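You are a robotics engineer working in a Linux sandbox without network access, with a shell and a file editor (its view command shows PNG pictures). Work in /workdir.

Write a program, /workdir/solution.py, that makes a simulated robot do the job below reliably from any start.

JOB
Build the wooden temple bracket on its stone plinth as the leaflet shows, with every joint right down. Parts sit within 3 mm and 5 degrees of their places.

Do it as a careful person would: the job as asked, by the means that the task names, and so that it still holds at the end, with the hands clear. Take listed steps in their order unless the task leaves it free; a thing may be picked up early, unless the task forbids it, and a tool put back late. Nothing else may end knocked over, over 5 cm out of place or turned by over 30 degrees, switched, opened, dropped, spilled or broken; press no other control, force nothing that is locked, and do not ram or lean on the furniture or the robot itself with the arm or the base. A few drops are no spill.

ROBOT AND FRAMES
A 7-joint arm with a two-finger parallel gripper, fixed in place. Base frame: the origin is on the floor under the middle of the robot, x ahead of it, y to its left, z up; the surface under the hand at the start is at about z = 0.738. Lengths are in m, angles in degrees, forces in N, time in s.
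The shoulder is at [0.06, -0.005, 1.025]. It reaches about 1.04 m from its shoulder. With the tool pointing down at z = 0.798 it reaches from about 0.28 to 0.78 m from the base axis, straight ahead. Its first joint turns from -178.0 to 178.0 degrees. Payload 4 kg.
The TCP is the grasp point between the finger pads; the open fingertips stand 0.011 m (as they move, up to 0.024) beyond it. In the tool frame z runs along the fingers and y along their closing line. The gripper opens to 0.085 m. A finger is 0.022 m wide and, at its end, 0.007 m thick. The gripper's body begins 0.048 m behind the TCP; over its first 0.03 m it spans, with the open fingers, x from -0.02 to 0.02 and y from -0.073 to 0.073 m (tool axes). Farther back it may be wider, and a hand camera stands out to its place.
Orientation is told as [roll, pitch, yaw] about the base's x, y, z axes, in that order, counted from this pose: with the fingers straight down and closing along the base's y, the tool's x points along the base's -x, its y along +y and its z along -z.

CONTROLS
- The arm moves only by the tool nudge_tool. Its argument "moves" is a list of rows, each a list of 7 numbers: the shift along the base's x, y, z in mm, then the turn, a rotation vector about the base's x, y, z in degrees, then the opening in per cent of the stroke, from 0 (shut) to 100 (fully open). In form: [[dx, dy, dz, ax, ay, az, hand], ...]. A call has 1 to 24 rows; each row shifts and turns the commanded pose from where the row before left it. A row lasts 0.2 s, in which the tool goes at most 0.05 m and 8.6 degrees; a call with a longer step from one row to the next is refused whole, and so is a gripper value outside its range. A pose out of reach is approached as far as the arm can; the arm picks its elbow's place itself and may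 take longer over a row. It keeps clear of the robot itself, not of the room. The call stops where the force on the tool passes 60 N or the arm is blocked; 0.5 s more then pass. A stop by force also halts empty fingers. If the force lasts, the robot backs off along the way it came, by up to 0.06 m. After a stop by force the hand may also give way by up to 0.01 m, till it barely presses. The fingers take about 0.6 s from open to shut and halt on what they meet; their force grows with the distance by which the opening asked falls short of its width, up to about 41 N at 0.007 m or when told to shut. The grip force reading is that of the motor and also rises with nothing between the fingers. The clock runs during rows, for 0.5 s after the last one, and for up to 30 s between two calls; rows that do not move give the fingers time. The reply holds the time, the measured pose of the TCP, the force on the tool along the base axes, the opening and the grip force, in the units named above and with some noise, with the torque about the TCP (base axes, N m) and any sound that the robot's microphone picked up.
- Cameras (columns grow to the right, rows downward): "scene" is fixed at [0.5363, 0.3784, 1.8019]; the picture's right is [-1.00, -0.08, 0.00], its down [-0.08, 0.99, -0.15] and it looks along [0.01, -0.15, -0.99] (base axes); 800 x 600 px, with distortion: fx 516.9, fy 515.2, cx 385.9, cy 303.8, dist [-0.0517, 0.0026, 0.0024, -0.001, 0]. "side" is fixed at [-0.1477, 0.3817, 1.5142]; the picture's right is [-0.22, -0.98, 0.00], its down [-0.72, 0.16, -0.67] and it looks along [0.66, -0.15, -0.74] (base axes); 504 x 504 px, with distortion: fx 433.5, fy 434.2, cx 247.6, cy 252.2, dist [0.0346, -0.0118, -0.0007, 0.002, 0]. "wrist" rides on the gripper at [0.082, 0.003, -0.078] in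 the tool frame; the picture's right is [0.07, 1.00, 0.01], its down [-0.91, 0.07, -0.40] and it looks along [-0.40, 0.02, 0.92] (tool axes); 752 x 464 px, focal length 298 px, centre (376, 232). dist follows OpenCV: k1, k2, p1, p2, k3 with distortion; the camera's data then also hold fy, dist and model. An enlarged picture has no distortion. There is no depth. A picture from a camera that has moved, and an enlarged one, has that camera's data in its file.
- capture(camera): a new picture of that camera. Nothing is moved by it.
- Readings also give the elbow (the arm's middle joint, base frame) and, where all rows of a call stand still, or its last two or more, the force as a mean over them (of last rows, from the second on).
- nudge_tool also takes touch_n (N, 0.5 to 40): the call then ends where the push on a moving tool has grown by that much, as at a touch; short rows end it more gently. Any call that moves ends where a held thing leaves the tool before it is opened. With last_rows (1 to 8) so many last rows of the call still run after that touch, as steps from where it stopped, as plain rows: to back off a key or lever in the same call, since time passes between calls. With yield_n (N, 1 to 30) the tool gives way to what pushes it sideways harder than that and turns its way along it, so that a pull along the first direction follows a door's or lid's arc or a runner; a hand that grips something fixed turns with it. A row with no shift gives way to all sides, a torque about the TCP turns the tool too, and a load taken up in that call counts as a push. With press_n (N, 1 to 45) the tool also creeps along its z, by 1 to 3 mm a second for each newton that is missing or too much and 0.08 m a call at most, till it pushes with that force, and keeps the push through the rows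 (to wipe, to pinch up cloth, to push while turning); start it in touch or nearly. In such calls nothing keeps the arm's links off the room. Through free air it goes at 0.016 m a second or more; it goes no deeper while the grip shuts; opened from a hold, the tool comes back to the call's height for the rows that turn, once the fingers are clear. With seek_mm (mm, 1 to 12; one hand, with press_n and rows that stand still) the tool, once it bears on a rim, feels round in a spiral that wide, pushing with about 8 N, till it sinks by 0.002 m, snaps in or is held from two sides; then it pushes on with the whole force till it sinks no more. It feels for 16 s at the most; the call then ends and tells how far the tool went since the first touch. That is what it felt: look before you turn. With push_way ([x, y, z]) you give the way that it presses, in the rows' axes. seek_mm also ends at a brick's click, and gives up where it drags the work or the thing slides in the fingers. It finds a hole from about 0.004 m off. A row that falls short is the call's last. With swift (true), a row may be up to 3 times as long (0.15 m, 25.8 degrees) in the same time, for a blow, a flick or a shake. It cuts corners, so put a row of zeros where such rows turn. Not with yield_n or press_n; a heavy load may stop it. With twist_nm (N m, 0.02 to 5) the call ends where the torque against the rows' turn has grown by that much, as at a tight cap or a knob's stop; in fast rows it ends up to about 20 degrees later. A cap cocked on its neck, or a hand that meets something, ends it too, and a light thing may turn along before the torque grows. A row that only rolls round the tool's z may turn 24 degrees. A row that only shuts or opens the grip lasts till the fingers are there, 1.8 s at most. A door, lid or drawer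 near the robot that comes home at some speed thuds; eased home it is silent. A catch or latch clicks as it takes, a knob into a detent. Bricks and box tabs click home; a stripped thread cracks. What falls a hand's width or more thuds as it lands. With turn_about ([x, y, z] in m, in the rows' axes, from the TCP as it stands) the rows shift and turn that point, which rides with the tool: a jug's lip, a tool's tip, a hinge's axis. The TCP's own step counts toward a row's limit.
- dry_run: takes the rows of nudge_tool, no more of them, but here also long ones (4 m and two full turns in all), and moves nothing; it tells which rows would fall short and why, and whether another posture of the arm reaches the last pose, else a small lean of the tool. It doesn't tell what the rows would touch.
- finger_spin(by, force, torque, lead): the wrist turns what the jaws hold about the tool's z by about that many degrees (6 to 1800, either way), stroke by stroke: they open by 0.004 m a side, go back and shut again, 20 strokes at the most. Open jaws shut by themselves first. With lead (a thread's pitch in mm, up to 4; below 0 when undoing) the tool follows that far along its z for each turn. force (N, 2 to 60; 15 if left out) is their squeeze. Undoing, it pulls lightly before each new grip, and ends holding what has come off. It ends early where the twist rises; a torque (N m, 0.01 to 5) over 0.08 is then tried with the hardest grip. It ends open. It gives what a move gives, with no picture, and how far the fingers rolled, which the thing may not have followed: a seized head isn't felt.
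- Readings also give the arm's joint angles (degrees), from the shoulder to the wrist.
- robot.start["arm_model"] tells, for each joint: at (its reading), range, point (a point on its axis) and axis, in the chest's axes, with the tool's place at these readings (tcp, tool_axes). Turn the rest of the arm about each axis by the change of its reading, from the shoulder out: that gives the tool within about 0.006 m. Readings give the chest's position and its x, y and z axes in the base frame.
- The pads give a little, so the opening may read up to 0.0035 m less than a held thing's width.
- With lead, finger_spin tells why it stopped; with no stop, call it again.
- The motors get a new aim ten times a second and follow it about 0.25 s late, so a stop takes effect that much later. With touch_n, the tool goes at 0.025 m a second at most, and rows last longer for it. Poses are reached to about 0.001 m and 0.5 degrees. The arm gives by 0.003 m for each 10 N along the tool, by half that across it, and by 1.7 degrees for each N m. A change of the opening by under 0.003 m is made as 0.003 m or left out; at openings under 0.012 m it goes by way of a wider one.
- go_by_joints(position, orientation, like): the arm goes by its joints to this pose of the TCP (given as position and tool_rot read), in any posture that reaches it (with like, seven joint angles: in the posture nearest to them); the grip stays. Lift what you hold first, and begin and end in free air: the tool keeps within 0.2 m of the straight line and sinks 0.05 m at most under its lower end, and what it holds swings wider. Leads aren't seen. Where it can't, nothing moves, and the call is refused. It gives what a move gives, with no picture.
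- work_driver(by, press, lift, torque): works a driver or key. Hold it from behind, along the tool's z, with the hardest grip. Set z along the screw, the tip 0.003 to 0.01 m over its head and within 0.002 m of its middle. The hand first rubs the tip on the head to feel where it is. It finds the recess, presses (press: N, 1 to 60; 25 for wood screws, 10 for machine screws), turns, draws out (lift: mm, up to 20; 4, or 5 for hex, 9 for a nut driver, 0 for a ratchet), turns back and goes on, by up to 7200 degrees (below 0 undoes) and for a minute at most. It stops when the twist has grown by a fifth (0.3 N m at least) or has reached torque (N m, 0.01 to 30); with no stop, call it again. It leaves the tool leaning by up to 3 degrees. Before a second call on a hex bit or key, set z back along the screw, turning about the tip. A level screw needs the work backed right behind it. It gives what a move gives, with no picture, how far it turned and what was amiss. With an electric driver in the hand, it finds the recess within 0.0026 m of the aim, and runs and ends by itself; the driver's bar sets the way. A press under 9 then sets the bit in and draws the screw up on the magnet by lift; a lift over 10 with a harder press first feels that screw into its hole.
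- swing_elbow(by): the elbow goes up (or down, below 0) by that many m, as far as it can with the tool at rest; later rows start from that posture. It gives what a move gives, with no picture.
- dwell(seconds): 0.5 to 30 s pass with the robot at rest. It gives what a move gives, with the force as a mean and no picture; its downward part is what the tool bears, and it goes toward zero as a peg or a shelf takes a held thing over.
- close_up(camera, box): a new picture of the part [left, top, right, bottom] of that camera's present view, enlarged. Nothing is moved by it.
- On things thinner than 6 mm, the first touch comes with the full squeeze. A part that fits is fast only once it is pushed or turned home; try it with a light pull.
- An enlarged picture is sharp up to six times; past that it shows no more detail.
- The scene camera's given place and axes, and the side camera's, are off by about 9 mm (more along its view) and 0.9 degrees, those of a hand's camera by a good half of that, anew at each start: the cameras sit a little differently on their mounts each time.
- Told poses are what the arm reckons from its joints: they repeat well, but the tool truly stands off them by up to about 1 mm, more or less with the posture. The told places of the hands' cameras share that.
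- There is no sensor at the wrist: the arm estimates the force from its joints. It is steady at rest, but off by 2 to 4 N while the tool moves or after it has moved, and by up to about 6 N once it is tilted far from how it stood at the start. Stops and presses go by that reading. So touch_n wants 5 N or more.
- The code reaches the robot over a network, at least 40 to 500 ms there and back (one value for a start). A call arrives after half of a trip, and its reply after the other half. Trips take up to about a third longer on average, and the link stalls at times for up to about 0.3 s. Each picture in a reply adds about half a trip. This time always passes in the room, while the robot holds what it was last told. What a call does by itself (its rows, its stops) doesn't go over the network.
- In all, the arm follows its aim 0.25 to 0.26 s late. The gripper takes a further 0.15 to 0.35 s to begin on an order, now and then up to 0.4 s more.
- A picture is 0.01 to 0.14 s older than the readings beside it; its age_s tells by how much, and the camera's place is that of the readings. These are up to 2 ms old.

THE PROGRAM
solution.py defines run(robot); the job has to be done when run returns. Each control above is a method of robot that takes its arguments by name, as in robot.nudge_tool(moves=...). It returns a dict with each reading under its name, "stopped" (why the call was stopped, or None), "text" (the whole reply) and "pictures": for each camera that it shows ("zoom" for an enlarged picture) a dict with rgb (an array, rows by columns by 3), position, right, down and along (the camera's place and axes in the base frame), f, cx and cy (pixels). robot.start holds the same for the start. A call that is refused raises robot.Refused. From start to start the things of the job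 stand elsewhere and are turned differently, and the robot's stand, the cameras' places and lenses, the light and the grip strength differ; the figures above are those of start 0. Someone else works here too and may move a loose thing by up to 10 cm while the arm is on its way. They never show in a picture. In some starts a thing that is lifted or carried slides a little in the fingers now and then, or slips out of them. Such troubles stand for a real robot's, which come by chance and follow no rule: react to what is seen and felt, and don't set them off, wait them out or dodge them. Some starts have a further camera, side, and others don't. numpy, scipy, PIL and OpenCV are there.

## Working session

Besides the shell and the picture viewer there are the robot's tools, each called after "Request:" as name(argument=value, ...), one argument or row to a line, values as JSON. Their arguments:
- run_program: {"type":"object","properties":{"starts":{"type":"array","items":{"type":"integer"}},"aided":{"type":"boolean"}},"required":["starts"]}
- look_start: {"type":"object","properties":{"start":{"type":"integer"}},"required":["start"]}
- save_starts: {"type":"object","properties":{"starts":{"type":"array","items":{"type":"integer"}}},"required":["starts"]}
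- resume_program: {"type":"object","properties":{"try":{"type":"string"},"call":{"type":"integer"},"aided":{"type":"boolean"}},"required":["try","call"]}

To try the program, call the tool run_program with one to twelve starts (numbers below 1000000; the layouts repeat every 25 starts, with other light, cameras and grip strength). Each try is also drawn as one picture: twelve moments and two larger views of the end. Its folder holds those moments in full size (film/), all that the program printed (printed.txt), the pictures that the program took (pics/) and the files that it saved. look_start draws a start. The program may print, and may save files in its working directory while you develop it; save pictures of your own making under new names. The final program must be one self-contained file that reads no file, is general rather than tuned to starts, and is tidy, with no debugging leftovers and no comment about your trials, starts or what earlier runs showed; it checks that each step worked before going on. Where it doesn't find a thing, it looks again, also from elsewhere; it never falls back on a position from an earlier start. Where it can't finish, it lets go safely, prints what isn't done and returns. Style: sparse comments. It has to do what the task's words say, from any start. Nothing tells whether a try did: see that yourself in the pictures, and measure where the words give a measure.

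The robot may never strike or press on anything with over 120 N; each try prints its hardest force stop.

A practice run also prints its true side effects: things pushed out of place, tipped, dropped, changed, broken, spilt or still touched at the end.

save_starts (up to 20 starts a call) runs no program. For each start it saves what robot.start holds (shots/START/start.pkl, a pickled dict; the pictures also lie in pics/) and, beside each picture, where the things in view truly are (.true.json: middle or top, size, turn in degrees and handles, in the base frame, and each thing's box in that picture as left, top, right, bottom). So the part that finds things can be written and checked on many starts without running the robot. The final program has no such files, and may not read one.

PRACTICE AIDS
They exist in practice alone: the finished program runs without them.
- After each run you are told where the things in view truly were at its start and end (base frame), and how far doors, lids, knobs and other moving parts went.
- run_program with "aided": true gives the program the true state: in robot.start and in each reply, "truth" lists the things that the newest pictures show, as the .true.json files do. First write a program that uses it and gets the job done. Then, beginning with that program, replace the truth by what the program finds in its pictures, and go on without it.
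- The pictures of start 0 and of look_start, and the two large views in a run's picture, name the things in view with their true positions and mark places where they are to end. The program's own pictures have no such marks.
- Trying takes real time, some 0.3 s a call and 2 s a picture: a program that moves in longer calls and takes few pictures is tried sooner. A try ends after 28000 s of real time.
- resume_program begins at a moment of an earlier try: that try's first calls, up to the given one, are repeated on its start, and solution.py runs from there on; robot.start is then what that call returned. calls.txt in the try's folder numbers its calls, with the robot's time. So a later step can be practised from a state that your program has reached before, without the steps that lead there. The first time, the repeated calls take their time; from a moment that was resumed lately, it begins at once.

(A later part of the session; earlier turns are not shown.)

Request:
run_program(
  starts=[38,48,52,51,54,56,57,58,59,60,61,62],
)

```text
start 38: the program ran to its end; ended at 1191 s after 568 calls; force stops 0; side effects: none; picture: runs/038_start38/film.png
truly, at the start (base frame, m): stone plinth middle [0.553, 0.311, 0.76], turned 58.0 degrees; round column middle [0.774, -0.076, 0.768], turned -35.0 degrees; large cross block middle [0.569, 0.134, 0.751], turned -165.0 degrees; short blue arm middle [0.351, 0.294, 0.751], turned 126.0 degrees; short green arm middle [0.252, 0.442, 0.751], turned -176.0 degrees; grooved block middle [0.565, 0.025, 0.746], turned 86.0 degrees; grooved block middle [0.488, 0.15, 0.746], turned 66.0 degrees; grooved block middle [0.741, 0.002, 0.746], turned -65.0 degrees; grooved block middle [0.636, 0.205,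 0.746], turned 179.0 degrees; small cross block middle [0.665, -0.042, 0.746], turned 163.0 degrees; long blue arm middle [0.478, 0.469, 0.751], turned -146.0 degrees; long green arm middle [0.438, 0.516, 0.751], turned 48.0 degrees; grooved block middle [0.905, 0.164, 0.746], turned 16.0 degrees; grooved block middle [0.673, 0.067, 0.746], turned 164.0 degrees; grooved block middle [0.732, 0.169, 0.746], turned -130.0 degrees; grooved block middle [0.823, 0.118, 0.746], turned 8.0 degrees
truly, at the end (base frame, m): stone plinth middle [0.553, 0.311, 0.76], turned 58.0 degrees; round column middle [0.553, 0.311, 0.803], turned 59.0 degrees; large cross block middle [0.553, 0.31, 0.841], turned 149.0 degrees; short blue arm middle [0.552, 0.31, 0.86], turned -121.0 degrees; short green arm middle [0.552, 0.31, 0.86], turned -31.0 degrees; grooved block middle [0.597, 0.383, 0.918], turned 148.0 degrees; grooved block middle [0.529, 0.272, 0.88], turned -121.0 degrees; grooved block middle [0.479, 0.355, 0.918], turned -122.0 degrees; grooved block middle [0.576, 0.349, 0.88], turned 59.0 degrees; small cross block middle [0.553, 0.31, 0.88], turned 59.0 degrees; long blue arm middle [0.553, 0.31, 0.898], turned -121.0 degrees; long green arm middle [0.553, 0.31, 0.898], turned -31.0 degrees; grooved block middle [0.627, 0.265, 0.918], turned 58.0 degrees; grooved block middle [0.591, 0.287, 0.88], turned 149.0 degrees; grooved block middle [0.514, 0.334, 0.88], turned 149.0 degrees; grooved block middle [0.508, 0.236, 0.918], turned -32.0 degrees
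234  the hand was stopped on its way
322  the long green arm does not sit right
568 END 0

start 48: the program ran to its end; ended at 976 s after 478 calls; force stops 0; side effects: none; picture: runs/038_start48/film.png
truly, at the start (base frame, m): stone plinth middle [0.508, 0.311, 0.767], turned 44.0 degrees; round column middle [0.627, 0.073, 0.774], turned -44.0 degrees; large cross block middle [0.834, 0.241, 0.759], turned -139.0 degrees; short blue arm middle [0.279, 0.331, 0.759], turned -16.0 degrees; short green arm middle [0.167, 0.398, 0.759], turned -54.0 degrees; grooved block middle [0.493, 0.135, 0.754], turned 159.0 degrees; grooved block middle [0.601, 0.114, 0.754], turned -136.0 degrees; grooved block middle [0.383, 0.231, 0.754], turned 11.0 degrees; grooved block middle [0.516, 0.188, 0.754], turned -138.0 degrees; small cross block middle [0.662, -0.012, 0.754], turned -26.0 degrees; long blue arm middle [0.277, 0.622, 0.759], turned -128.0 degrees; long green arm middle [0.436, 0.397, 0.759], turned 54.0 degrees; grooved block middle [0.859, 0.104, 0.754], turned 13.0 degrees; grooved block middle [0.758, 0.128, 0.754], turned 176.0 degrees; grooved block middle [0.752, 0.303, 0.754], turned -145.0 degrees; grooved block middle [0.732, -0.011, 0.754], turned 118.0 degrees
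truly, at the end (base frame, m): stone plinth middle [0.508, 0.311, 0.767], turned 44.0 degrees; round column middle [0.507, 0.312, 0.806], turned -136.0 degrees; large cross block middle [0.507, 0.311, 0.839], turned 134.0 degrees; short blue arm middle [0.507, 0.311, 0.856], turned 44.0 degrees; short green arm middle [0.507, 0.311, 0.856], turned -46.0 degrees; grooved block middle [0.479, 0.34, 0.874], turned 135.0 degrees; grooved block middle [0.535, 0.282, 0.874], turned -45.0 degrees; grooved block middle [0.478, 0.283, 0.874], turned -136.0 degrees; grooved block middle [0.536, 0.34, 0.874], turned 44.0 degrees; small cross block middle [0.507, 0.311, 0.874], turned -136.0 degrees; long blue arm middle [0.507, 0.311, 0.889], turned -136.0 degrees; long green arm middle [0.507, 0.311, 0.889], turned -46.0 degrees; grooved block middle [0.561, 0.256, 0.907], turned 45.0 degrees; grooved block middle [0.452, 0.258, 0.907], turned 134.0 degrees; grooved block middle [0.562, 0.365, 0.907], turned 134.0 degrees; grooved block middle [0.454, 0.366, 0.907], turned -136.0 degrees
114  the hand was stopped on its way
161  the short green arm is not where it was
478 END 0

start 52: the program ran to its end; ended at 772 s after 452 calls; force stops 0; side effects: none; picture: runs/038_start52/film.png
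truly, at the start (base frame, m): stone plinth middle [0.512, 0.416, 0.757], turned -89.0 degrees; round column middle [0.622, 0.288, 0.764], turned -147.0 degrees; large cross block middle [0.447, 0.215, 0.748], turned 112.0 degrees; short blue arm middle [0.368, 0.294, 0.748], turned -49.0 degrees; short green arm middle [0.172, 0.475, 0.748], turned 0.0 degrees; grooved block middle [0.263, 0.393, 0.743], turned 48.0 degrees; grooved block middle [0.798, 0.152, 0.743], turned -163.0 degrees; grooved block middle [0.697, 0.384, 0.743], turned -60.0 degrees; grooved block middle [0.692, 0.322, 0.743], turned 93.0 degrees; small cross block middle [0.652, 0.201, 0.743], turned 117.0 degrees; long blue arm middle [0.372, 0.529, 0.748], turned -131.0 degrees; long green arm middle [0.356, 0.61, 0.748], turned 53.0 degrees; grooved block middle [0.696, 0.063, 0.743], turned -175.0 degrees; grooved block middle [0.742, 0.109, 0.743], turned 93.0 degrees; grooved block middle [0.524, 0.158, 0.743], turned -176.0 degrees; grooved block middle [0.633, 0.353, 0.743], turned -97.0 degrees
truly, at the end (base frame, m): stone plinth middle [0.512, 0.416, 0.757], turned -89.0 degrees; round column middle [0.513, 0.416, 0.797], turned 91.0 degrees; large cross block middle [0.513, 0.416, 0.832], turned 1.0 degrees; short blue arm middle [0.513, 0.416, 0.849], turned 91.0 degrees; short green arm middle [0.513, 0.416, 0.849], turned -179.0 degrees; grooved block middle [0.471, 0.415, 0.868], turned -179.0 degrees; grooved block middle [0.593, 0.416, 0.903], turned -89.0 degrees; grooved block middle [0.512, 0.457, 0.868], turned -89.0 degrees; grooved block middle [0.555, 0.416, 0.868], turned 1.0 degrees; small cross block middle [0.513, 0.416, 0.868], turned 1.0 degrees; long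 blue arm middle [0.513, 0.415, 0.884], turned -89.0 degrees; long green arm middle [0.513, 0.415, 0.884], turned 1.0 degrees; grooved block middle [0.433, 0.415, 0.903], turned -89.0 degrees; grooved block middle [0.512, 0.495, 0.903], turned -178.0 degrees; grooved block middle [0.515, 0.335, 0.903], turned -178.0 degrees; grooved block middle [0.514, 0.374, 0.868], turned -89.0 degrees
452 END 0

start 51: the program ran to its end; ended at 947 s after 491 calls; force stops 0; side effects: none; picture: runs/038_start51/film.png
truly, at the start (base frame, m): stone plinth middle [0.581, 0.052, 0.758], turned -119.0 degrees; round column middle [0.686, -0.039, 0.765], turned 119.0 degrees; large cross block middle [0.387, -0.221, 0.749], turned -133.0 degrees; short blue arm middle [0.425, 0.153, 0.749], turned 112.0 degrees; short green arm middle [0.453, 0.268, 0.749], turned 110.0 degrees; grooved block middle [0.513, -0.097, 0.744], turned 104.0 degrees; grooved block middle [0.421, -0.323, 0.744], turned 147.0 degrees; grooved block middle [0.575, -0.11, 0.744], turned -149.0 degrees; grooved block middle [0.706, 0.012, 0.744], turned 41.0 degrees; small cross block middle [0.381, -0.072, 0.744], turned 36.0 degrees; long blue arm middle [0.608, 0.182, 0.749], turned -5.0 degrees; long green arm middle [0.589, 0.261, 0.749], turned -12.0 degrees; grooved block middle [0.618, -0.269, 0.744], turned 119.0 degrees; grooved block middle [0.712, 0.102, 0.744], turned -156.0 degrees; grooved block middle [0.621, -0.153, 0.744], turned -67.0 degrees; grooved block middle [0.53, -0.201, 0.744], turned -39.0 degrees
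truly, at the end (base frame, m): stone plinth middle [0.581, 0.052, 0.758], turned -119.0 degrees; round column middle [0.582, 0.052, 0.799], turned -29.0 degrees; large cross block middle [0.582, 0.052, 0.834], turned -31.0 degrees; short blue arm middle [0.582, 0.051, 0.852], turned -121.0 degrees; short green arm middle [0.582, 0.051, 0.852], turned 149.0 degrees; grooved block middle [0.546, 0.073, 0.87], turned -30.0 degrees; grooved block middle [0.512, 0.093, 0.906], turned -120.0 degrees; grooved block middle [0.618, 0.03, 0.87], turned 149.0 degrees; grooved block middle [0.56, 0.015, 0.87], turned -120.0 degrees; small cross block middle [0.582, 0.052, 0.87], turned -121.0 degrees; long blue arm middle [0.582, 0.052, 0.887], turned 60.0 degrees; long green arm middle [0.582, 0.052, 0.887], turned -31.0 degrees; grooved block middle [0.623, 0.122, 0.906], turned -29.0 degrees; grooved block middle [0.603, 0.088, 0.87], turned -120.0 degrees; grooved block middle [0.541, -0.018, 0.906], turned -29.0 degrees; grooved block middle [0.651, 0.01, 0.906], turned 60.0 degrees
383  the green beam is not where it was
491 END 0

start 54: the program ran to its end; ended at 775 s after 484 calls; force stops 0; side effects: none; picture: runs/038_start54/film.png
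truly, at the start (base frame, m): stone plinth middle [0.516, 0.271, 0.764], turned -161.0 degrees; round column middle [0.62, 0.417, 0.771], turned -22.0 degrees; large cross block middle [0.69, 0.151, 0.755], turned -64.0 degrees; short blue arm middle [0.208, 0.548, 0.755], turned -56.0 degrees; short green arm middle [0.309, 0.431, 0.755], turned -40.0 degrees; grooved block middle [0.778, 0.345, 0.749], turned -92.0 degrees; grooved block middle [0.368, 0.356, 0.749], turned 104.0 degrees; grooved block middle [0.67, 0.04, 0.749], turned 175.0 degrees; grooved block middle [0.627, 0.106, 0.749], turned 110.0 degrees; small cross block middle [0.494, 0.381, 0.749], turned 103.0 degrees; long blue arm middle [0.524, 0.498, 0.755], turned -133.0 degrees; long green arm middle [0.435, 0.485, 0.755], turned 49.0 degrees; grooved block middle [0.617, 0.311, 0.749], turned -171.0 degrees; grooved block middle [0.811, 0.08, 0.749], turned -161.0 degrees; grooved block middle [0.698, 0.418, 0.749], turned -154.0 degrees; grooved block middle [0.763, 0.226, 0.749], turned 86.0 degrees
truly, at the end (base frame, m): stone plinth middle [0.516, 0.271, 0.764], turned -161.0 degrees; round column middle [0.516, 0.271, 0.805], turned 19.0 degrees; large cross block middle [0.516, 0.271, 0.842], turned -162.0 degrees; short blue arm middle [0.516, 0.271, 0.86], turned 19.0 degrees; short green arm middle [0.516, 0.271, 0.86], turned 109.0 degrees; grooved block middle [0.595, 0.297, 0.916], turned -71.0 degrees; grooved block middle [0.557, 0.284, 0.879], turned -162.0 degrees; grooved block middle [0.543, 0.192, 0.916], turned -162.0 degrees; grooved block middle [0.53, 0.229, 0.879], turned -71.0 degrees; small cross block middle [0.516, 0.271, 0.879], turned -161.0 degrees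; long blue arm middle [0.516, 0.271, 0.897], turned -161.0 degrees; long green arm middle [0.516, 0.271, 0.897], turned 109.0 degrees; grooved block middle [0.475, 0.257, 0.879], turned -161.0 degrees; grooved block middle [0.489, 0.349, 0.916], turned -161.0 degrees; grooved block middle [0.502, 0.312, 0.879], turned -71.0 degrees; grooved block middle [0.438, 0.244, 0.916], turned 108.0 degrees
233  the hand was stopped on its way
440  the green beam did not come up
484 END 0

start 56: the program ran to its end; ended at 1067 s after 560 calls; force stops 0; side effects: none; picture: runs/038_start56/film.png
truly, at the start (base frame, m): stone plinth middle [0.645, 0.318, 0.765], turned -50.0 degrees; round column middle [0.468, 0.193, 0.772], turned -144.0 degrees; large cross block middle [0.56, 0.212, 0.756], turned 75.0 degrees; short blue arm middle [0.323, 0.258, 0.756], turned -33.0 degrees; short green arm middle [0.208, 0.377, 0.756], turned -42.0 degrees; grooved block middle [0.444, 0.312, 0.751], turned 179.0 degrees; grooved block middle [0.732, -0.039, 0.751], turned -3.0 degrees; grooved block middle [0.686, 0.063, 0.751], turned -21.0 degrees; grooved block middle [0.542, 0.082, 0.751], turned 153.0 degrees; small cross block middle [0.496, 0.128, 0.751], turned -71.0 degrees; long blue arm middle [0.386, 0.573, 0.756], turned -140.0 degrees; long green arm middle [0.355, 0.319, 0.756], turned -39.0 degrees; grooved block middle [0.776, -0.065, 0.751], turned -122.0 degrees; grooved block middle [0.728, 0.149, 0.751], turned 133.0 degrees; grooved block middle [0.733, -0.116, 0.751], turned 62.0 degrees; grooved block middle [0.895, 0.238, 0.751], turned 101.0 degrees
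truly, at the end (base frame, m): stone plinth middle [0.645, 0.318, 0.765], turned -50.0 degrees; round column middle [0.646, 0.318, 0.805], turned 131.0 degrees; large cross block middle [0.646, 0.318, 0.841], turned -50.0 degrees; short blue arm middle [0.645, 0.318, 0.859], turned -50.0 degrees; short green arm middle [0.645, 0.318, 0.859], turned 40.0 degrees; grooved block middle [0.673, 0.285, 0.877], turned -50.0 degrees; grooved block middle [0.593, 0.379, 0.913], turned 41.0 degrees; grooved block middle [0.678, 0.345, 0.877], turned 40.0 degrees; grooved block middle [0.618, 0.35, 0.877], turned 130.0 degrees; small cross block middle [0.645, 0.318, 0.877], turned -140.0 degrees; long blue arm middle [0.645, 0.318, 0.894], turned 130.0 degrees; long green arm middle [0.645, 0.318, 0.894], turned 40.0 degrees; grooved block middle [0.707, 0.37, 0.913], turned -50.0 degrees; grooved block middle [0.697, 0.256, 0.913], turned 41.0 degrees; grooved block middle [0.582, 0.266, 0.913], turned 130.0 degrees; grooved block middle [0.613, 0.291, 0.877], turned 40.0 degrees
148  the grooved block is not where it was
381  the blue beam can't be seated as it is held
400  the blue beam can't be seated as it is held
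417  the blue beam can't be seated as it is held
433  the blue beam can't be seated as it is held
452  the blue beam can't be seated as it is held
560 END 0

start 57: the program ran to its end; ended at 753 s after 411 calls; force stops 0; side effects: none; picture: runs/038_start57/film.png
truly, at the start (base frame, m): stone plinth middle [0.622, 0.314, 0.755], turned -18.0 degrees; round column middle [0.503, 0.174, 0.761], turned 168.0 degrees; large cross block middle [0.788, 0.16, 0.746], turned 114.0 degrees; short blue arm middle [0.351, 0.244, 0.746], turned -49.0 degrees; short green arm middle [0.253, 0.373, 0.746], turned -73.0 degrees; grooved block middle [0.845, 0.269, 0.741], turned 14.0 degrees; grooved block middle [0.793, -0.038, 0.741], turned 157.0 degrees; grooved block middle [0.866, 0.088, 0.741], turned 80.0 degrees; grooved block middle [0.601, 0.054, 0.741], turned -131.0 degrees; small cross block middle [0.505, 0.291, 0.741], turned -64.0 degrees; long blue arm middle [0.343, 0.546, 0.746], turned -137.0 degrees; long green arm middle [0.299, 0.562, 0.746], turned 38.0 degrees; grooved block middle [0.646, 0.124, 0.741], turned -69.0 degrees; grooved block middle [0.735, 0.251, 0.741], turned 22.0 degrees; grooved block middle [0.66, 0.015, 0.741], turned -42.0 degrees; grooved block middle [0.648, 0.185, 0.741], turned -173.0 degrees
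truly, at the end (base frame, m): stone plinth middle [0.622, 0.314, 0.755], turned -18.0 degrees; round column middle [0.622, 0.315, 0.794], turned 162.0 degrees; large cross block middle [0.622, 0.315, 0.828], turned 162.0 degrees; short blue arm middle [0.622, 0.314, 0.845], turned -18.0 degrees; short green arm middle [0.622, 0.314, 0.845], turned 72.0 degrees; grooved block middle [0.609, 0.276, 0.862], turned 72.0 degrees; grooved block middle [0.598, 0.24, 0.897], turned 162.0 degrees; grooved block middle [0.647, 0.388, 0.897], turned 162.0 degrees; grooved block middle [0.696, 0.29, 0.897], turned 73.0 degrees; small cross block middle [0.622, 0.315, 0.862], turned -108.0 degrees; long blue arm middle [0.622, 0.314, 0.879], turned 162.0 degrees; long green arm middle [0.622, 0.314, 0.879], turned -108.0 degrees; grooved block middle [0.635, 0.353, 0.862], turned 72.0 degrees; grooved block middle [0.661, 0.302, 0.862], turned -18.0 degrees; grooved block middle [0.548, 0.339, 0.897], turned 72.0 degrees; grooved block middle [0.583, 0.327, 0.862], turned -18.0 degrees
411 END 0

start 58: the program ran to its end; ended at 762 s after 437 calls; force stops 0; side effects: none; picture: runs/038_start58/film.png
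truly, at the start (base frame, m): stone plinth middle [0.571, 0.159, 0.762], turned -176.0 degrees; round column middle [0.685, 0.15, 0.769], turned -138.0 degrees; large cross block middle [0.709, -0.087, 0.753], turned -26.0 degrees; short blue arm middle [0.452, 0.474, 0.753], turned 81.0 degrees; short green arm middle [0.458, 0.332, 0.753], turned -106.0 degrees; grooved block middle [0.516, 0.004, 0.747], turned 57.0 degrees; grooved block middle [0.552, -0.157, 0.747], turned 27.0 degrees; grooved block middle [0.412, -0.252, 0.747], turned 128.0 degrees; grooved block middle [0.661, -0.193, 0.747], turned -51.0 degrees; small cross block middle [0.432, 0.047, 0.747], turned 23.0 degrees; long blue arm middle [0.657, 0.458, 0.753], turned -14.0 degrees; long green arm middle [0.691, 0.311, 0.753], turned -13.0 degrees; grooved block middle [0.627, -0.078, 0.747], turned -47.0 degrees; grooved block middle [0.643, 0.014, 0.747], turned -159.0 degrees; grooved block middle [0.562, 0.046, 0.747], turned -107.0 degrees; grooved block middle [0.444, 0.231, 0.747], turned -136.0 degrees
truly, at the end (base frame, m): stone plinth middle [0.571, 0.159, 0.762], turned -176.0 degrees; round column middle [0.571, 0.158, 0.805], turned 94.0 degrees; large cross block middle [0.571, 0.158, 0.843], turned 4.0 degrees; short blue arm middle [0.571, 0.158, 0.862], turned -176.0 degrees; short green arm middle [0.57, 0.158, 0.862], turned 94.0 degrees; grooved block middle [0.567, 0.202, 0.882], turned -86.0 degrees; grooved block middle [0.656, 0.164, 0.919], turned -86.0 degrees; grooved block middle [0.565, 0.243, 0.919], turned 4.0 degrees; grooved block middle [0.576, 0.072, 0.919], turned 4.0 degrees; small cross block middle [0.57, 0.158, 0.881], turned -86.0 degrees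; long blue arm middle [0.57, 0.158, 0.899], turned 4.0 degrees; long green arm middle [0.57, 0.158, 0.899], turned 94.0 degrees; grooved block middle [0.485, 0.152, 0.919], turned 94.0 degrees; grooved block middle [0.573, 0.113, 0.881], turned 94.0 degrees; grooved block middle [0.526, 0.155, 0.881], turned -176.0 degrees; grooved block middle [0.616, 0.161, 0.882], turned 4.0 degrees
437 END 0

start 59: the program ran to its end; ended at 1005 s after 482 calls; force stops 0; side effects: none; picture: runs/038_start59/film.png
truly, at the start (base frame, m): stone plinth middle [0.432, 0.208, 0.762], turned 169.0 degrees; round column middle [0.767, 0.255, 0.77], turned 49.0 degrees; large cross block middle [0.633, 0.004, 0.753], turned -114.0 degrees; short blue arm middle [0.533, 0.409, 0.753], turned 69.0 degrees; short green arm middle [0.21, 0.322, 0.753], turned 122.0 degrees; grooved block middle [0.299, 0.176, 0.747], turned -28.0 degrees; grooved block middle [0.535, 0.036, 0.747], turned 55.0 degrees; grooved block middle [0.63, -0.087, 0.747], turned 138.0 degrees; grooved block middle [0.606, 0.238, 0.747], turned 71.0 degrees; small cross block middle [0.466, 0.02, 0.747], turned 154.0 degrees; long blue arm middle [0.382, 0.414, 0.753], turned 44.0 degrees; long green arm middle [0.336, 0.305, 0.753], turned 43.0 degrees; grooved block middle [0.562, 0.321, 0.747], turned -52.0 degrees; grooved block middle [0.735, -0.002, 0.747], turned 107.0 degrees; grooved block middle [0.739, 0.154, 0.747], turned -129.0 degrees; grooved block middle [0.589, 0.159, 0.747], turned 56.0 degrees
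truly, at the end (base frame, m): stone plinth middle [0.432, 0.208, 0.762], turned 169.0 degrees; round column middle [0.432, 0.207, 0.807], turned 79.0 degrees; large cross block middle [0.432, 0.208, 0.846], turned 79.0 degrees; short blue arm middle [0.432, 0.208, 0.865], turned -11.0 degrees; short green arm middle [0.432, 0.207, 0.865], turned -101.0 degrees; grooved block middle [0.386, 0.216, 0.886], turned -11.0 degrees; grooved block middle [0.345, 0.224, 0.925], turned -100.0 degrees; grooved block middle [0.416, 0.121, 0.925], turned -11.0 degrees; grooved block middle [0.44, 0.253, 0.886], turned -100.0 degrees; small cross block middle [0.432, 0.207, 0.886], turned -10.0 degrees; long blue arm middle [0.432, 0.208, 0.904], turned -11.0 degrees; long green arm middle [0.432, 0.208, 0.904], turned 79.0 degrees; grooved block middle [0.423, 0.161, 0.886], turned 79.0 degrees; grooved block middle [0.448, 0.295, 0.925], turned 170.0 degrees; grooved block middle [0.519, 0.192, 0.925], turned -101.0 degrees; grooved block middle [0.478, 0.199, 0.886], turned 170.0 degrees
389  the green beam did not come up
482 END 0

start 60: the program ran to its end; ended at 263 s after 116 calls; force stops 0; side effects: none; picture: runs/038_start60/film.png
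truly, at the start (base frame, m): stone plinth middle [0.538, 0.29, 0.757], turned 180.0 degrees; round column middle [0.344, 0.206, 0.764], turned 54.0 degrees; large cross block middle [0.637, 0.027, 0.747], turned -153.0 degrees; short blue arm middle [0.322, 0.622, 0.748], turned -77.0 degrees; short green arm middle [0.315, 0.342, 0.747], turned -86.0 degrees; grooved block middle [0.592, -0.073, 0.742], turned 105.0 degrees; grooved block middle [0.721, 0.081, 0.742], turned -37.0 degrees; grooved block middle [0.453, -0.044, 0.742], turned 40.0 degrees; grooved block middle [0.577, 0.169, 0.742], turned 130.0 degrees; small cross block middle [0.592, 0.11, 0.742], turned 10.0 degrees; long blue arm middle [0.516, 0.577, 0.748], turned -179.0 degrees; long green arm middle [0.42, 0.474, 0.747], turned -9.0 degrees; grooved block middle [0.718, 0.155, 0.742], turned 54.0 degrees; grooved block middle [0.495, 0.052, 0.742], turned -6.0 degrees; grooved block middle [0.41, 0.096, 0.742], turned -46.0 degrees; grooved block middle [0.517, 0.144, 0.742], turned 147.0 degrees
truly, at the end (base frame, m): stone plinth middle [0.538, 0.29, 0.757], turned 180.0 degrees; round column middle [0.344, 0.206, 0.764], turned 54.0 degrees; large cross block middle [0.637, 0.027, 0.747], turned -153.0 degrees; short blue arm middle [0.322, 0.622, 0.748], turned -77.0 degrees; short green arm middle [0.315, 0.342, 0.747], turned -86.0 degrees; grooved block middle [0.592, -0.073, 0.742], turned 105.0 degrees; grooved block middle [0.721, 0.081, 0.742], turned -37.0 degrees; grooved block middle [0.453, -0.044, 0.742], turned 40.0 degrees; grooved block middle [0.577, 0.169, 0.742], turned 130.0 degrees; small cross block middle [0.592, 0.11, 0.742], turned 10.0 degrees; long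 blue arm middle [0.516, 0.577, 0.748], turned -179.0 degrees; long green arm middle [0.42, 0.474, 0.747], turned -9.0 degrees; grooved block middle [0.718, 0.155, 0.742], turned 54.0 degrees; grooved block middle [0.495, 0.052, 0.742], turned -6.0 degrees; grooved block middle [0.41, 0.096, 0.742], turned -46.0 degrees; grooved block middle [0.517, 0.144, 0.742], turned 147.0 degrees
Not done: column (step 2), large cross block (step 3), short blue arm (step 4), short green arm (step 5), small cross block (step 6), grooved block (step 7), grooved block (step 7), grooved block (step 7), grooved block (step 7), long blue arm (step 8), long green arm (step 9), grooved block (step 10), grooved block (step 10), grooved block (step 10), grooved block (step 10), blue beam (step 11), blue beam (step 11), green beam (step 12), green beam (step 12). The last trouble: no free way for the hand.
116  no free way for the hand
116  no free way for the hand
116  no free way for the hand
116  no free way for the hand
116  no free way for the hand
116  no free way for the hand
116 END 19

start 61: the program ran to its end; ended at 2332 s after 708 calls; force stops 0; side effects: none; picture: runs/038_start61/film.png
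truly, at the start (base frame, m): stone plinth middle [0.605, 0.215, 0.765], turned -29.0 degrees; round column middle [0.696, -0.146, 0.772], turned 66.0 degrees; large cross block middle [0.517, 0.121, 0.756], turned 80.0 degrees; short blue arm middle [0.263, 0.557, 0.756], turned -134.0 degrees; short green arm middle [0.16, 0.39, 0.756], turned 131.0 degrees; grooved block middle [0.796, 0.036, 0.751], turned -117.0 degrees; grooved block middle [0.31, 0.254, 0.751], turned -73.0 degrees; grooved block middle [0.714, -0.013, 0.751], turned -42.0 degrees; grooved block middle [0.578, 0.064, 0.751], turned -115.0 degrees; small cross block middle [0.663, 0.025, 0.751], turned -103.0 degrees; long blue arm middle [0.529, 0.308, 0.756], turned 57.0 degrees; long green arm middle [0.409, 0.417, 0.756], turned 50.0 degrees; grooved block middle [0.791, -0.032, 0.751], turned -10.0 degrees; grooved block middle [0.473, 0.011, 0.751], turned -99.0 degrees; grooved block middle [0.63, -0.052, 0.751], turned -103.0 degrees; grooved block middle [0.412, 0.073, 0.751], turned 4.0 degrees
truly, at the end (base frame, m): stone plinth middle [0.605, 0.215, 0.765], turned -29.0 degrees; round column middle [0.781, -0.111, 0.772], turned 65.0 degrees; large cross block middle [0.517, 0.121, 0.756], turned 80.0 degrees; short blue arm middle [0.263, 0.557, 0.756], turned -134.0 degrees; short green arm middle [0.16, 0.39, 0.756], turned 131.0 degrees; grooved block middle [0.796, 0.036, 0.751], turned -117.0 degrees; grooved block middle [0.31, 0.254, 0.751], turned -73.0 degrees; grooved block middle [0.714, -0.013, 0.751], turned -42.0 degrees; grooved block middle [0.578, 0.064, 0.751], turned -115.0 degrees; small cross block middle [0.663, 0.025, 0.751], turned -103.0 degrees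; long blue arm middle [0.529, 0.308, 0.756], turned 57.0 degrees; long green arm middle [0.409, 0.417, 0.756], turned 50.0 degrees; grooved block middle [0.791, -0.032, 0.751], turned -10.0 degrees; grooved block middle [0.473, 0.011, 0.751], turned -99.0 degrees; grooved block middle [0.63, -0.052, 0.751], turned -103.0 degrees; grooved block middle [0.412, 0.073, 0.751], turned 4.0 degrees
Not done: column (step 2), large cross block (step 3), short blue arm (step 4), short green arm (step 5), small cross block (step 6), grooved block (step 7), grooved block (step 7), grooved block (step 7), grooved block (step 7), long blue arm (step 8), long green arm (step 9), grooved block (step 10), grooved block (step 10), grooved block (step 10), grooved block (step 10), blue beam (step 11), blue beam (step 11), green beam (step 12), green beam (step 12). The last trouble: no free way for the hand.
 62  the column is not where it was
213  no column can be found
336  no column can be found
708  no free way for the hand
708  no free way for the hand
708  no free way for the hand
708 END 19

start 62: the program ran to its end; ended at 711 s after 424 calls; force stops 0; side effects: none; picture: runs/038_start62/film.png
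truly, at the start (base frame, m): stone plinth middle [0.569, 0.363, 0.769], turned 151.0 degrees; round column middle [0.639, 0.474, 0.776], turned -14.0 degrees; large cross block middle [0.766, 0.369, 0.759], turned -136.0 degrees; short blue arm middle [0.142, 0.564, 0.759], turned -62.0 degrees; short green arm middle [0.247, 0.437, 0.759], turned 114.0 degrees; grooved block middle [0.502, 0.205, 0.754], turned 150.0 degrees; grooved block middle [0.618, 0.149, 0.754], turned 18.0 degrees; grooved block middle [0.645, 0.233, 0.754], turned 71.0 degrees; grooved block middle [0.727, 0.237, 0.754], turned -7.0 degrees; small cross block middle [0.451, 0.405, 0.754], turned 34.0 degrees; long blue arm middle [0.225, 0.562, 0.759], turned -51.0 degrees; long green arm middle [0.411, 0.494, 0.759], turned 45.0 degrees; grooved block middle [0.566, 0.12, 0.754], turned -39.0 degrees; grooved block middle [0.492, 0.496, 0.754], turned -4.0 degrees; grooved block middle [0.815, 0.285, 0.754], turned 141.0 degrees; grooved block middle [0.645, 0.03, 0.754], turned -93.0 degrees
truly, at the end (base frame, m): stone plinth middle [0.569, 0.363, 0.769], turned 151.0 degrees; round column middle [0.569, 0.362, 0.812], turned 61.0 degrees; large cross block middle [0.569, 0.362, 0.85], turned -118.0 degrees; short blue arm middle [0.569, 0.362, 0.869], turned -28.0 degrees; short green arm middle [0.569, 0.363, 0.869], turned -118.0 degrees; grooved block middle [0.548, 0.323, 0.889], turned -118.0 degrees; grooved block middle [0.493, 0.403, 0.927], turned 62.0 degrees; grooved block middle [0.529, 0.384, 0.889], turned 152.0 degrees; grooved block middle [0.59, 0.403, 0.889], turned 62.0 degrees; small cross block middle [0.569, 0.363, 0.889], turned 152.0 degrees; long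 blue arm middle [0.569, 0.362, 0.907], turned 152.0 degrees; long green arm middle [0.569, 0.362, 0.907], turned 62.0 degrees; grooved block middle [0.645, 0.322, 0.927], turned 61.0 degrees; grooved block middle [0.609, 0.341, 0.889], turned -28.0 degrees; grooved block middle [0.529, 0.286, 0.927], turned 151.0 degrees; grooved block middle [0.609, 0.438, 0.927], turned -28.0 degrees
424 END 0
```

```bash
cd /workdir; cat dev/f.sh; cut -c1-170 runs/038_start60/debug.txt | grep -v " found " | head -60
```

```text
#!/bin/bash
awk -v a=$3 -v b=$4 '$1>=a && $1<=b {$2="";$3="";print}' /workdir/runs/$1_start$2/debug.txt | grep -Ev "${5:- held |elbow|row 1$}" | cut -c1-${6:-150}; echo
 40   57   61 plinth 13 0.72 0.72
 64   87  131 calibrated 731.95 1.04 [0.67 0.74 0.75 0.75 0.76 0.77 0.8  0.81 0.81 0.81 0.82 0.84 0.87 0.87 0.88 0.88 0.9  0.91] Counter({'grooved block': 1})
 64   87  131 plaque [0. 0. 0. 0.]
 67  103  137 plaque [0. 0. 0. 0.]
 69  105  139 plaque [0. 0. 0. 0.]
 71  110  141 plaque [0. 0. 0. 0.]
 73  112  143 plaque [0. 0. 0. 0.]
 75  116  146 plaque [0. 0. 1. 0.]
 80  132  155 examine [ 68.52 449.97 745.95] (grooved block)
 96  175  177 recognise 1056 ((0.19 84) (0.10 77))
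 96  175  193 recognise 1056 ((0.25 74) (0.24 69) (0.19 84) (0.11 123) (0.11 111) (0.10 113))
 96  175  193 via
104  222  213 !! out of reach, approached as far as the arm can: row 23 (row 23: the arm would meet the robot's body; short by 0.001 m and 7.0 degrees)
104  222  213 stopped None [ 1.  -0.9  0.5]
104  222  215 recognise 2471 ((0.27 176) (0.27 64) (0.26 60) (0.23 78) (0.16 66))
104  222  225 recognise 2471 ((0.31 163) (0.31 75) (0.30 167) (0.30 164) (0.29 76) (0.29 167))
105  235  230 !! elbow [  97.4   42.   -55.4  126.5   74.7   72.8 -116. ] [-49.8 350.9 854.8]
106  236  231 !! out of reach, approached as far as the arm can: row 1
106  236  231 !! elbow [  97.4   42.   -55.4  126.5   74.7   72.8 -116.1] [-49.8 350.8 854.5]
108  240  233 !! elbow [ 46.9  42.1 -84.3  78.3  42.1  95.  -27.9] [  76.   448.1 1062.7]
109  243  234 !! out of reach, approached as far as the arm can: row 1
109  243  234 !! elbow [ 68.2  22.  -29.7  79.1  10.9  81.9  -0.4] [  75.9  448.1 1062.4]
112  250  238 via
116  263  244 via
116  263  245 recognise 4459 ((0.33 68) (0.27 165) (0.27 90) (0.27 57) (0.23 27) (0.19 86))
116  263  257 recognise 4459 ((0.34 116) (0.34 126) (0.33 116) (0.33 68) (0.33 116) (0.32 116))
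116  263  257 examine [498.84  61.01 745.95] (grooved block)
116  263  257 via
116  263  257 via
116  263  258 via
116  263  258 examine [ 710.78 -157.57  745.95] (grooved block)
116  263  258 via
116  263  258 via
116  263  259 via
116  263  259 examine [538.55 289.45 758.  ] (grooved block)
116  263  259 via
116  263  259 via
116  263  259 via
116  263  259 via
116  263  259 via
116  263  260 via
116  263  260   fitted 0.00 [-96. -96.   0.] () (0.00)
116  263  260 === plan column [344.38 206.49 764.25] (7 25.01 15.00 [-9.79  0.   53.07])
116  263  260 via
116  263  260 TROUBLE no free way for the hand
116  263  261 === plan column [344.38 206.49 764.25] (7 25.01 15.00 [-9.79  0.   53.07])
116  263  261 via
116  263  261 TROUBLE no free way for the hand
116  263  261 === plan column [344.38 206.49 764.25] (7 25.01 15.00 [-9.79  0.   53.07])
116  263  261 via
116  263  261 TROUBLE no free way for the hand
116  263  261 === plan column [344.38 206.49 764.25] (7 25.01 15.00 [-9.79  0.   53.07])
116  263  261 via
116  263  261 TROUBLE no free way for the hand
116  263  261 === plan column [344.38 206.49 764.25] (7 25.01 15.00 [-9.79  0.   53.07])
116  263  262 via
116  263  262 TROUBLE no free way for the hand
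116  263  262 === plan column [344.38 206.49 764.25] (7 25.01 15.00 [-9.79  0.   53.07])
116  263  262 via
116  263  262 TROUBLE no free way for the hand
```

View /workdir/runs/038_start60/film.png

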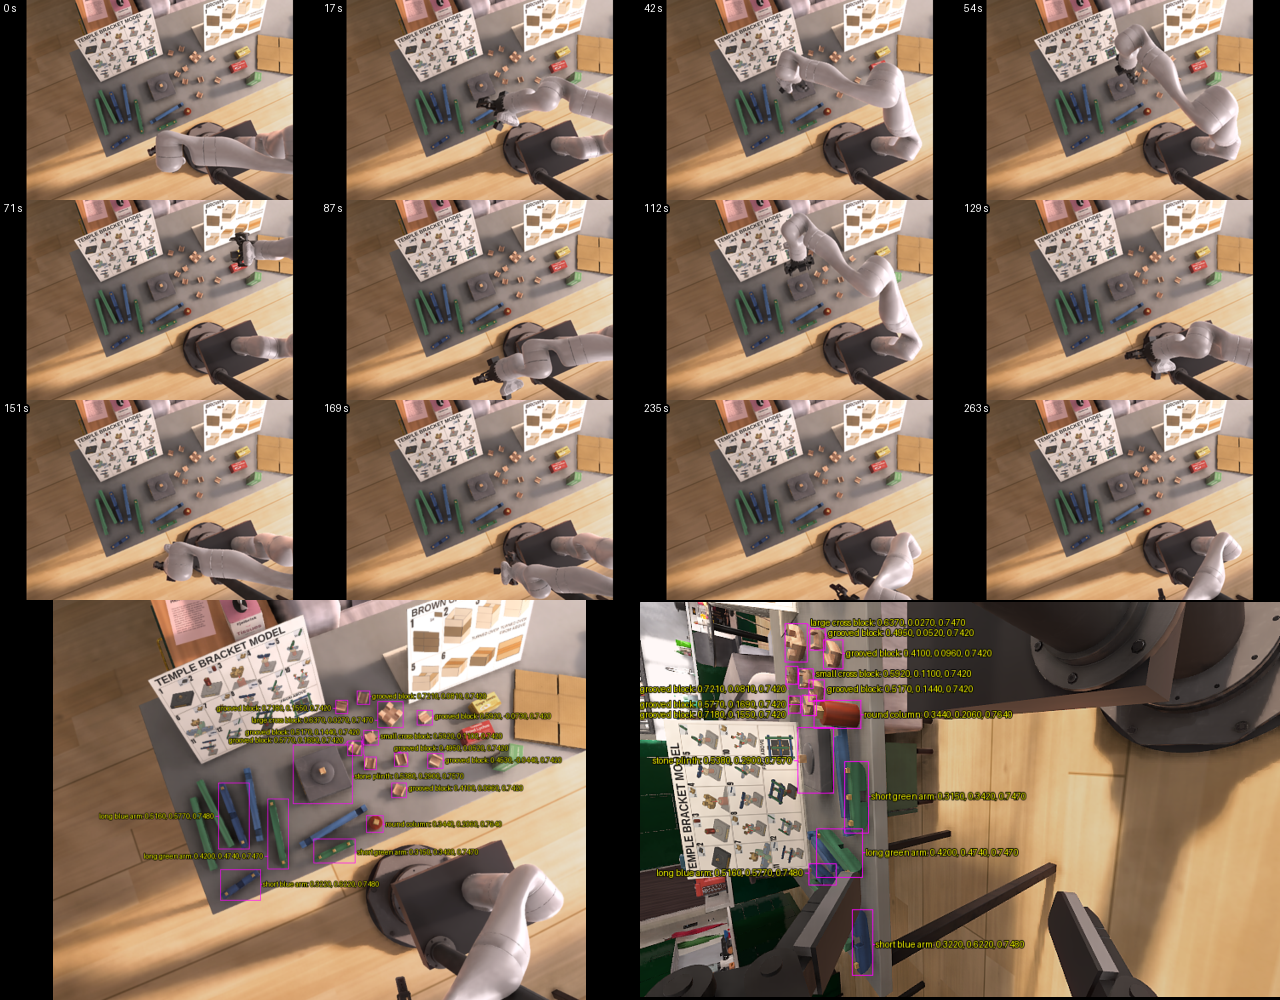

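```bash
cd /workdir; cut -c1-150 runs/038_start61/debug.txt | grep -v " found " | grep -v -E "elbow|row 1$|via" | head -50
```

```text
 39   66   69 plinth 13 0.81 0.76
 58   98  133 calibrated 741.34 1.00 [0.65 0.66 0.67 0.72 0.78 0.79 0.79 0.8  0.87 0.88 0.89 0.9  0.91 0.91 0.91 0.92 0.92 0.94 0.94] Counter()
 58   98  133 plaque [0. 0. 0. 1.]
 58   98  136 === plan column [ 696.77 -146.57  772.4 ] (7 24.05 15.00 [-9.5  0.  52.2])
 61  115  143 locate column [ 0.45  0.02 -0.  ] 0.00
 62  117  144 TROUBLE the column is not where it was
 62  117  144 examine [ 696.77 -146.57  772.4 ] (column)
 78  158  167 recognise 12667 ((0.37 3) (0.36 3) (0.28 84) (0.28 82) (0.27 87) (0.26 83))
 78  158  171 recognise 12667 ((0.43 169) (0.40 158) (0.38 157) (0.38 171) (0.37 159) (0.37 152))
 85  182  183 recognise 6997 ((0.28 90) (0.28 90) (0.27 90) (0.27 90) (0.23 90) (0.23 91))
 85  182  188 recognise 6997 ((0.28 90) (0.28 90) (0.27 90) (0.27 90) (0.23 90) (0.23 91))
 92  208  202 recognise 18808 ((0.19 90) (0.16 89) (0.15 79) (0.15 87) (0.13 94) (0.12 92))
 92  208  207 recognise 18808 ((0.19 90) (0.17 90) (0.16 89) (0.15 79) (0.15 104) (0.15 79))
 98  231  218 examine [ 491.25 -108.91  755.34] (column)
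113  277  242 recognise 1705 ((0.25 91) (0.25 89) (0.24 92) (0.24 90) (0.23 91) (0.22 92))
113  277  248 recognise 1705 ((0.25 92) (0.25 91) (0.25 89) (0.24 92) (0.24 90) (0.23 91))
120  303  262 recognise 4937 ((0.18 92) (0.16 96) (0.15 96) (0.14 83) (0.14 89) (0.14 5))
120  303  268 recognise 4937 ((0.18 92) (0.16 96) (0.16 134) (0.16 134) (0.15 57) (0.15 96))
128  332  283 recognise 20931 ((0.17 4) (0.15 95) (0.14 89) (0.14 97) (0.13 89) (0.13 90))
128  332  289 recognise 20931 ((0.20 175) (0.19 175) (0.19 175) (0.18 165) (0.18 164) (0.18 174))
128  332  289 examine [ 590.28 -217.2   755.34] (column)
142  380  316 recognise 1066 ((0.21 84) (0.19 85) (0.12 95))
142  380  320 recognise 1066 ((0.21 84) (0.19 85) (0.18 134) (0.17 135) (0.16 80) (0.15 135))
149  406  334 recognise 2601 ((0.15 90) (0.15 82) (0.15 82) (0.14 97) (0.14 84) (0.12 96))
149  406  337 recognise 2601 ((0.17 72) (0.15 90) (0.15 82) (0.15 95) (0.15 82) (0.15 57))
156  431  351 recognise 35568 ((0.12 93) (0.11 86) (0.10 84) (0.08 93) (0.08 92) (0.08 89))
156  431  356 recognise 35568 ((0.12 93) (0.11 86) (0.10 82) (0.10 89) (0.10 84) (0.08 93))
156  431  356 examine [ 442.14 -210.72  755.34] (column)
170  478  379 recognise 2477 ((0.26 90) (0.25 90) (0.25 90) (0.24 90) (0.22 90) (0.21 88))
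170  478  384 recognise 2477 ((0.27 90) (0.26 90) (0.26 90) (0.25 90) (0.25 90) (0.24 90))
177  504  397 recognise 17310 ((0.18 100) (0.18 100) (0.17 103) (0.16 86) (0.15 101) (0.15 91))
177  504  402 recognise 17310 ((0.21 107) (0.20 105) (0.18 100) (0.18 100) (0.17 45) (0.17 103))
177  504  402 examine [ 497.97 -264.35  755.34] (column)
191  550  424 recognise 20755 ((0.13 84) (0.13 85) (0.09 104) (0.09 98) (0.09 87) (0.09 90))
191  550  428 recognise 20755 ((0.13 84) (0.13 85) (0.13 134) (0.13 88) (0.12 50) (0.12 71))
198  576  442 recognise 14542 ((0.13 4) (0.12 3) (0.12 2) (0.11 100) (0.09 94) (0.09 95))
198  576  446 recognise 14542 ((0.18 116) (0.17 128) (0.17 49) (0.16 126) (0.15 128) (0.14 129))
198  576  446 examine [605.76 215.14 766.39] (column)
213  626  470   fitted 0.74 [ 0.06 -0.17  0.  ] ([0.41 0.18 0.24] [-0.36 -0.41 -0.22] [-0.04  0.23 -0.94]) (0.77)
213  626  471 TROUBLE no column can be found
213  626  471 examine [605.76 215.14 766.39] (column)
227  668  492   fitted 0.76 [ 0.01 -0.12  0.  ] ([0.3  0.07 0.38] [-0.37 -0.26 -0.14] [ 0.07  0.2  -0.95]) (0.77)
232  684  501 examine [ 491.17 -108.89  755.34] (column)
247  730  523 recognise 16570 ((0.24 90) (0.24 90) (0.24 91) (0.22 91) (0.22 89) (0.21 88))
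247  730  528 recognise 16570 ((0.25 90) (0.24 90) (0.24 90) (0.24 90) (0.24 91) (0.23 90))
255  761  543 recognise 22288 ((0.13 88) (0.12 80) (0.12 91) (0.12 94) (0.12 92) (0.12 103))
255  761  548 recognise 22288 ((0.16 39) (0.15 45) (0.15 45) (0.15 44) (0.15 148) (0.14 49))
263  791  564 recognise 22434 ((0.14 89) (0.14 93) (0.14 94) (0.13 84) (0.11 95) (0.11 92))
263  791  568 recognise 22434 ((0.17 93) (0.15 148) (0.15 148) (0.15 148) (0.15 148) (0.14 89))
263  791  568 examine [ 589.38 -217.6   755.34] (column)
```

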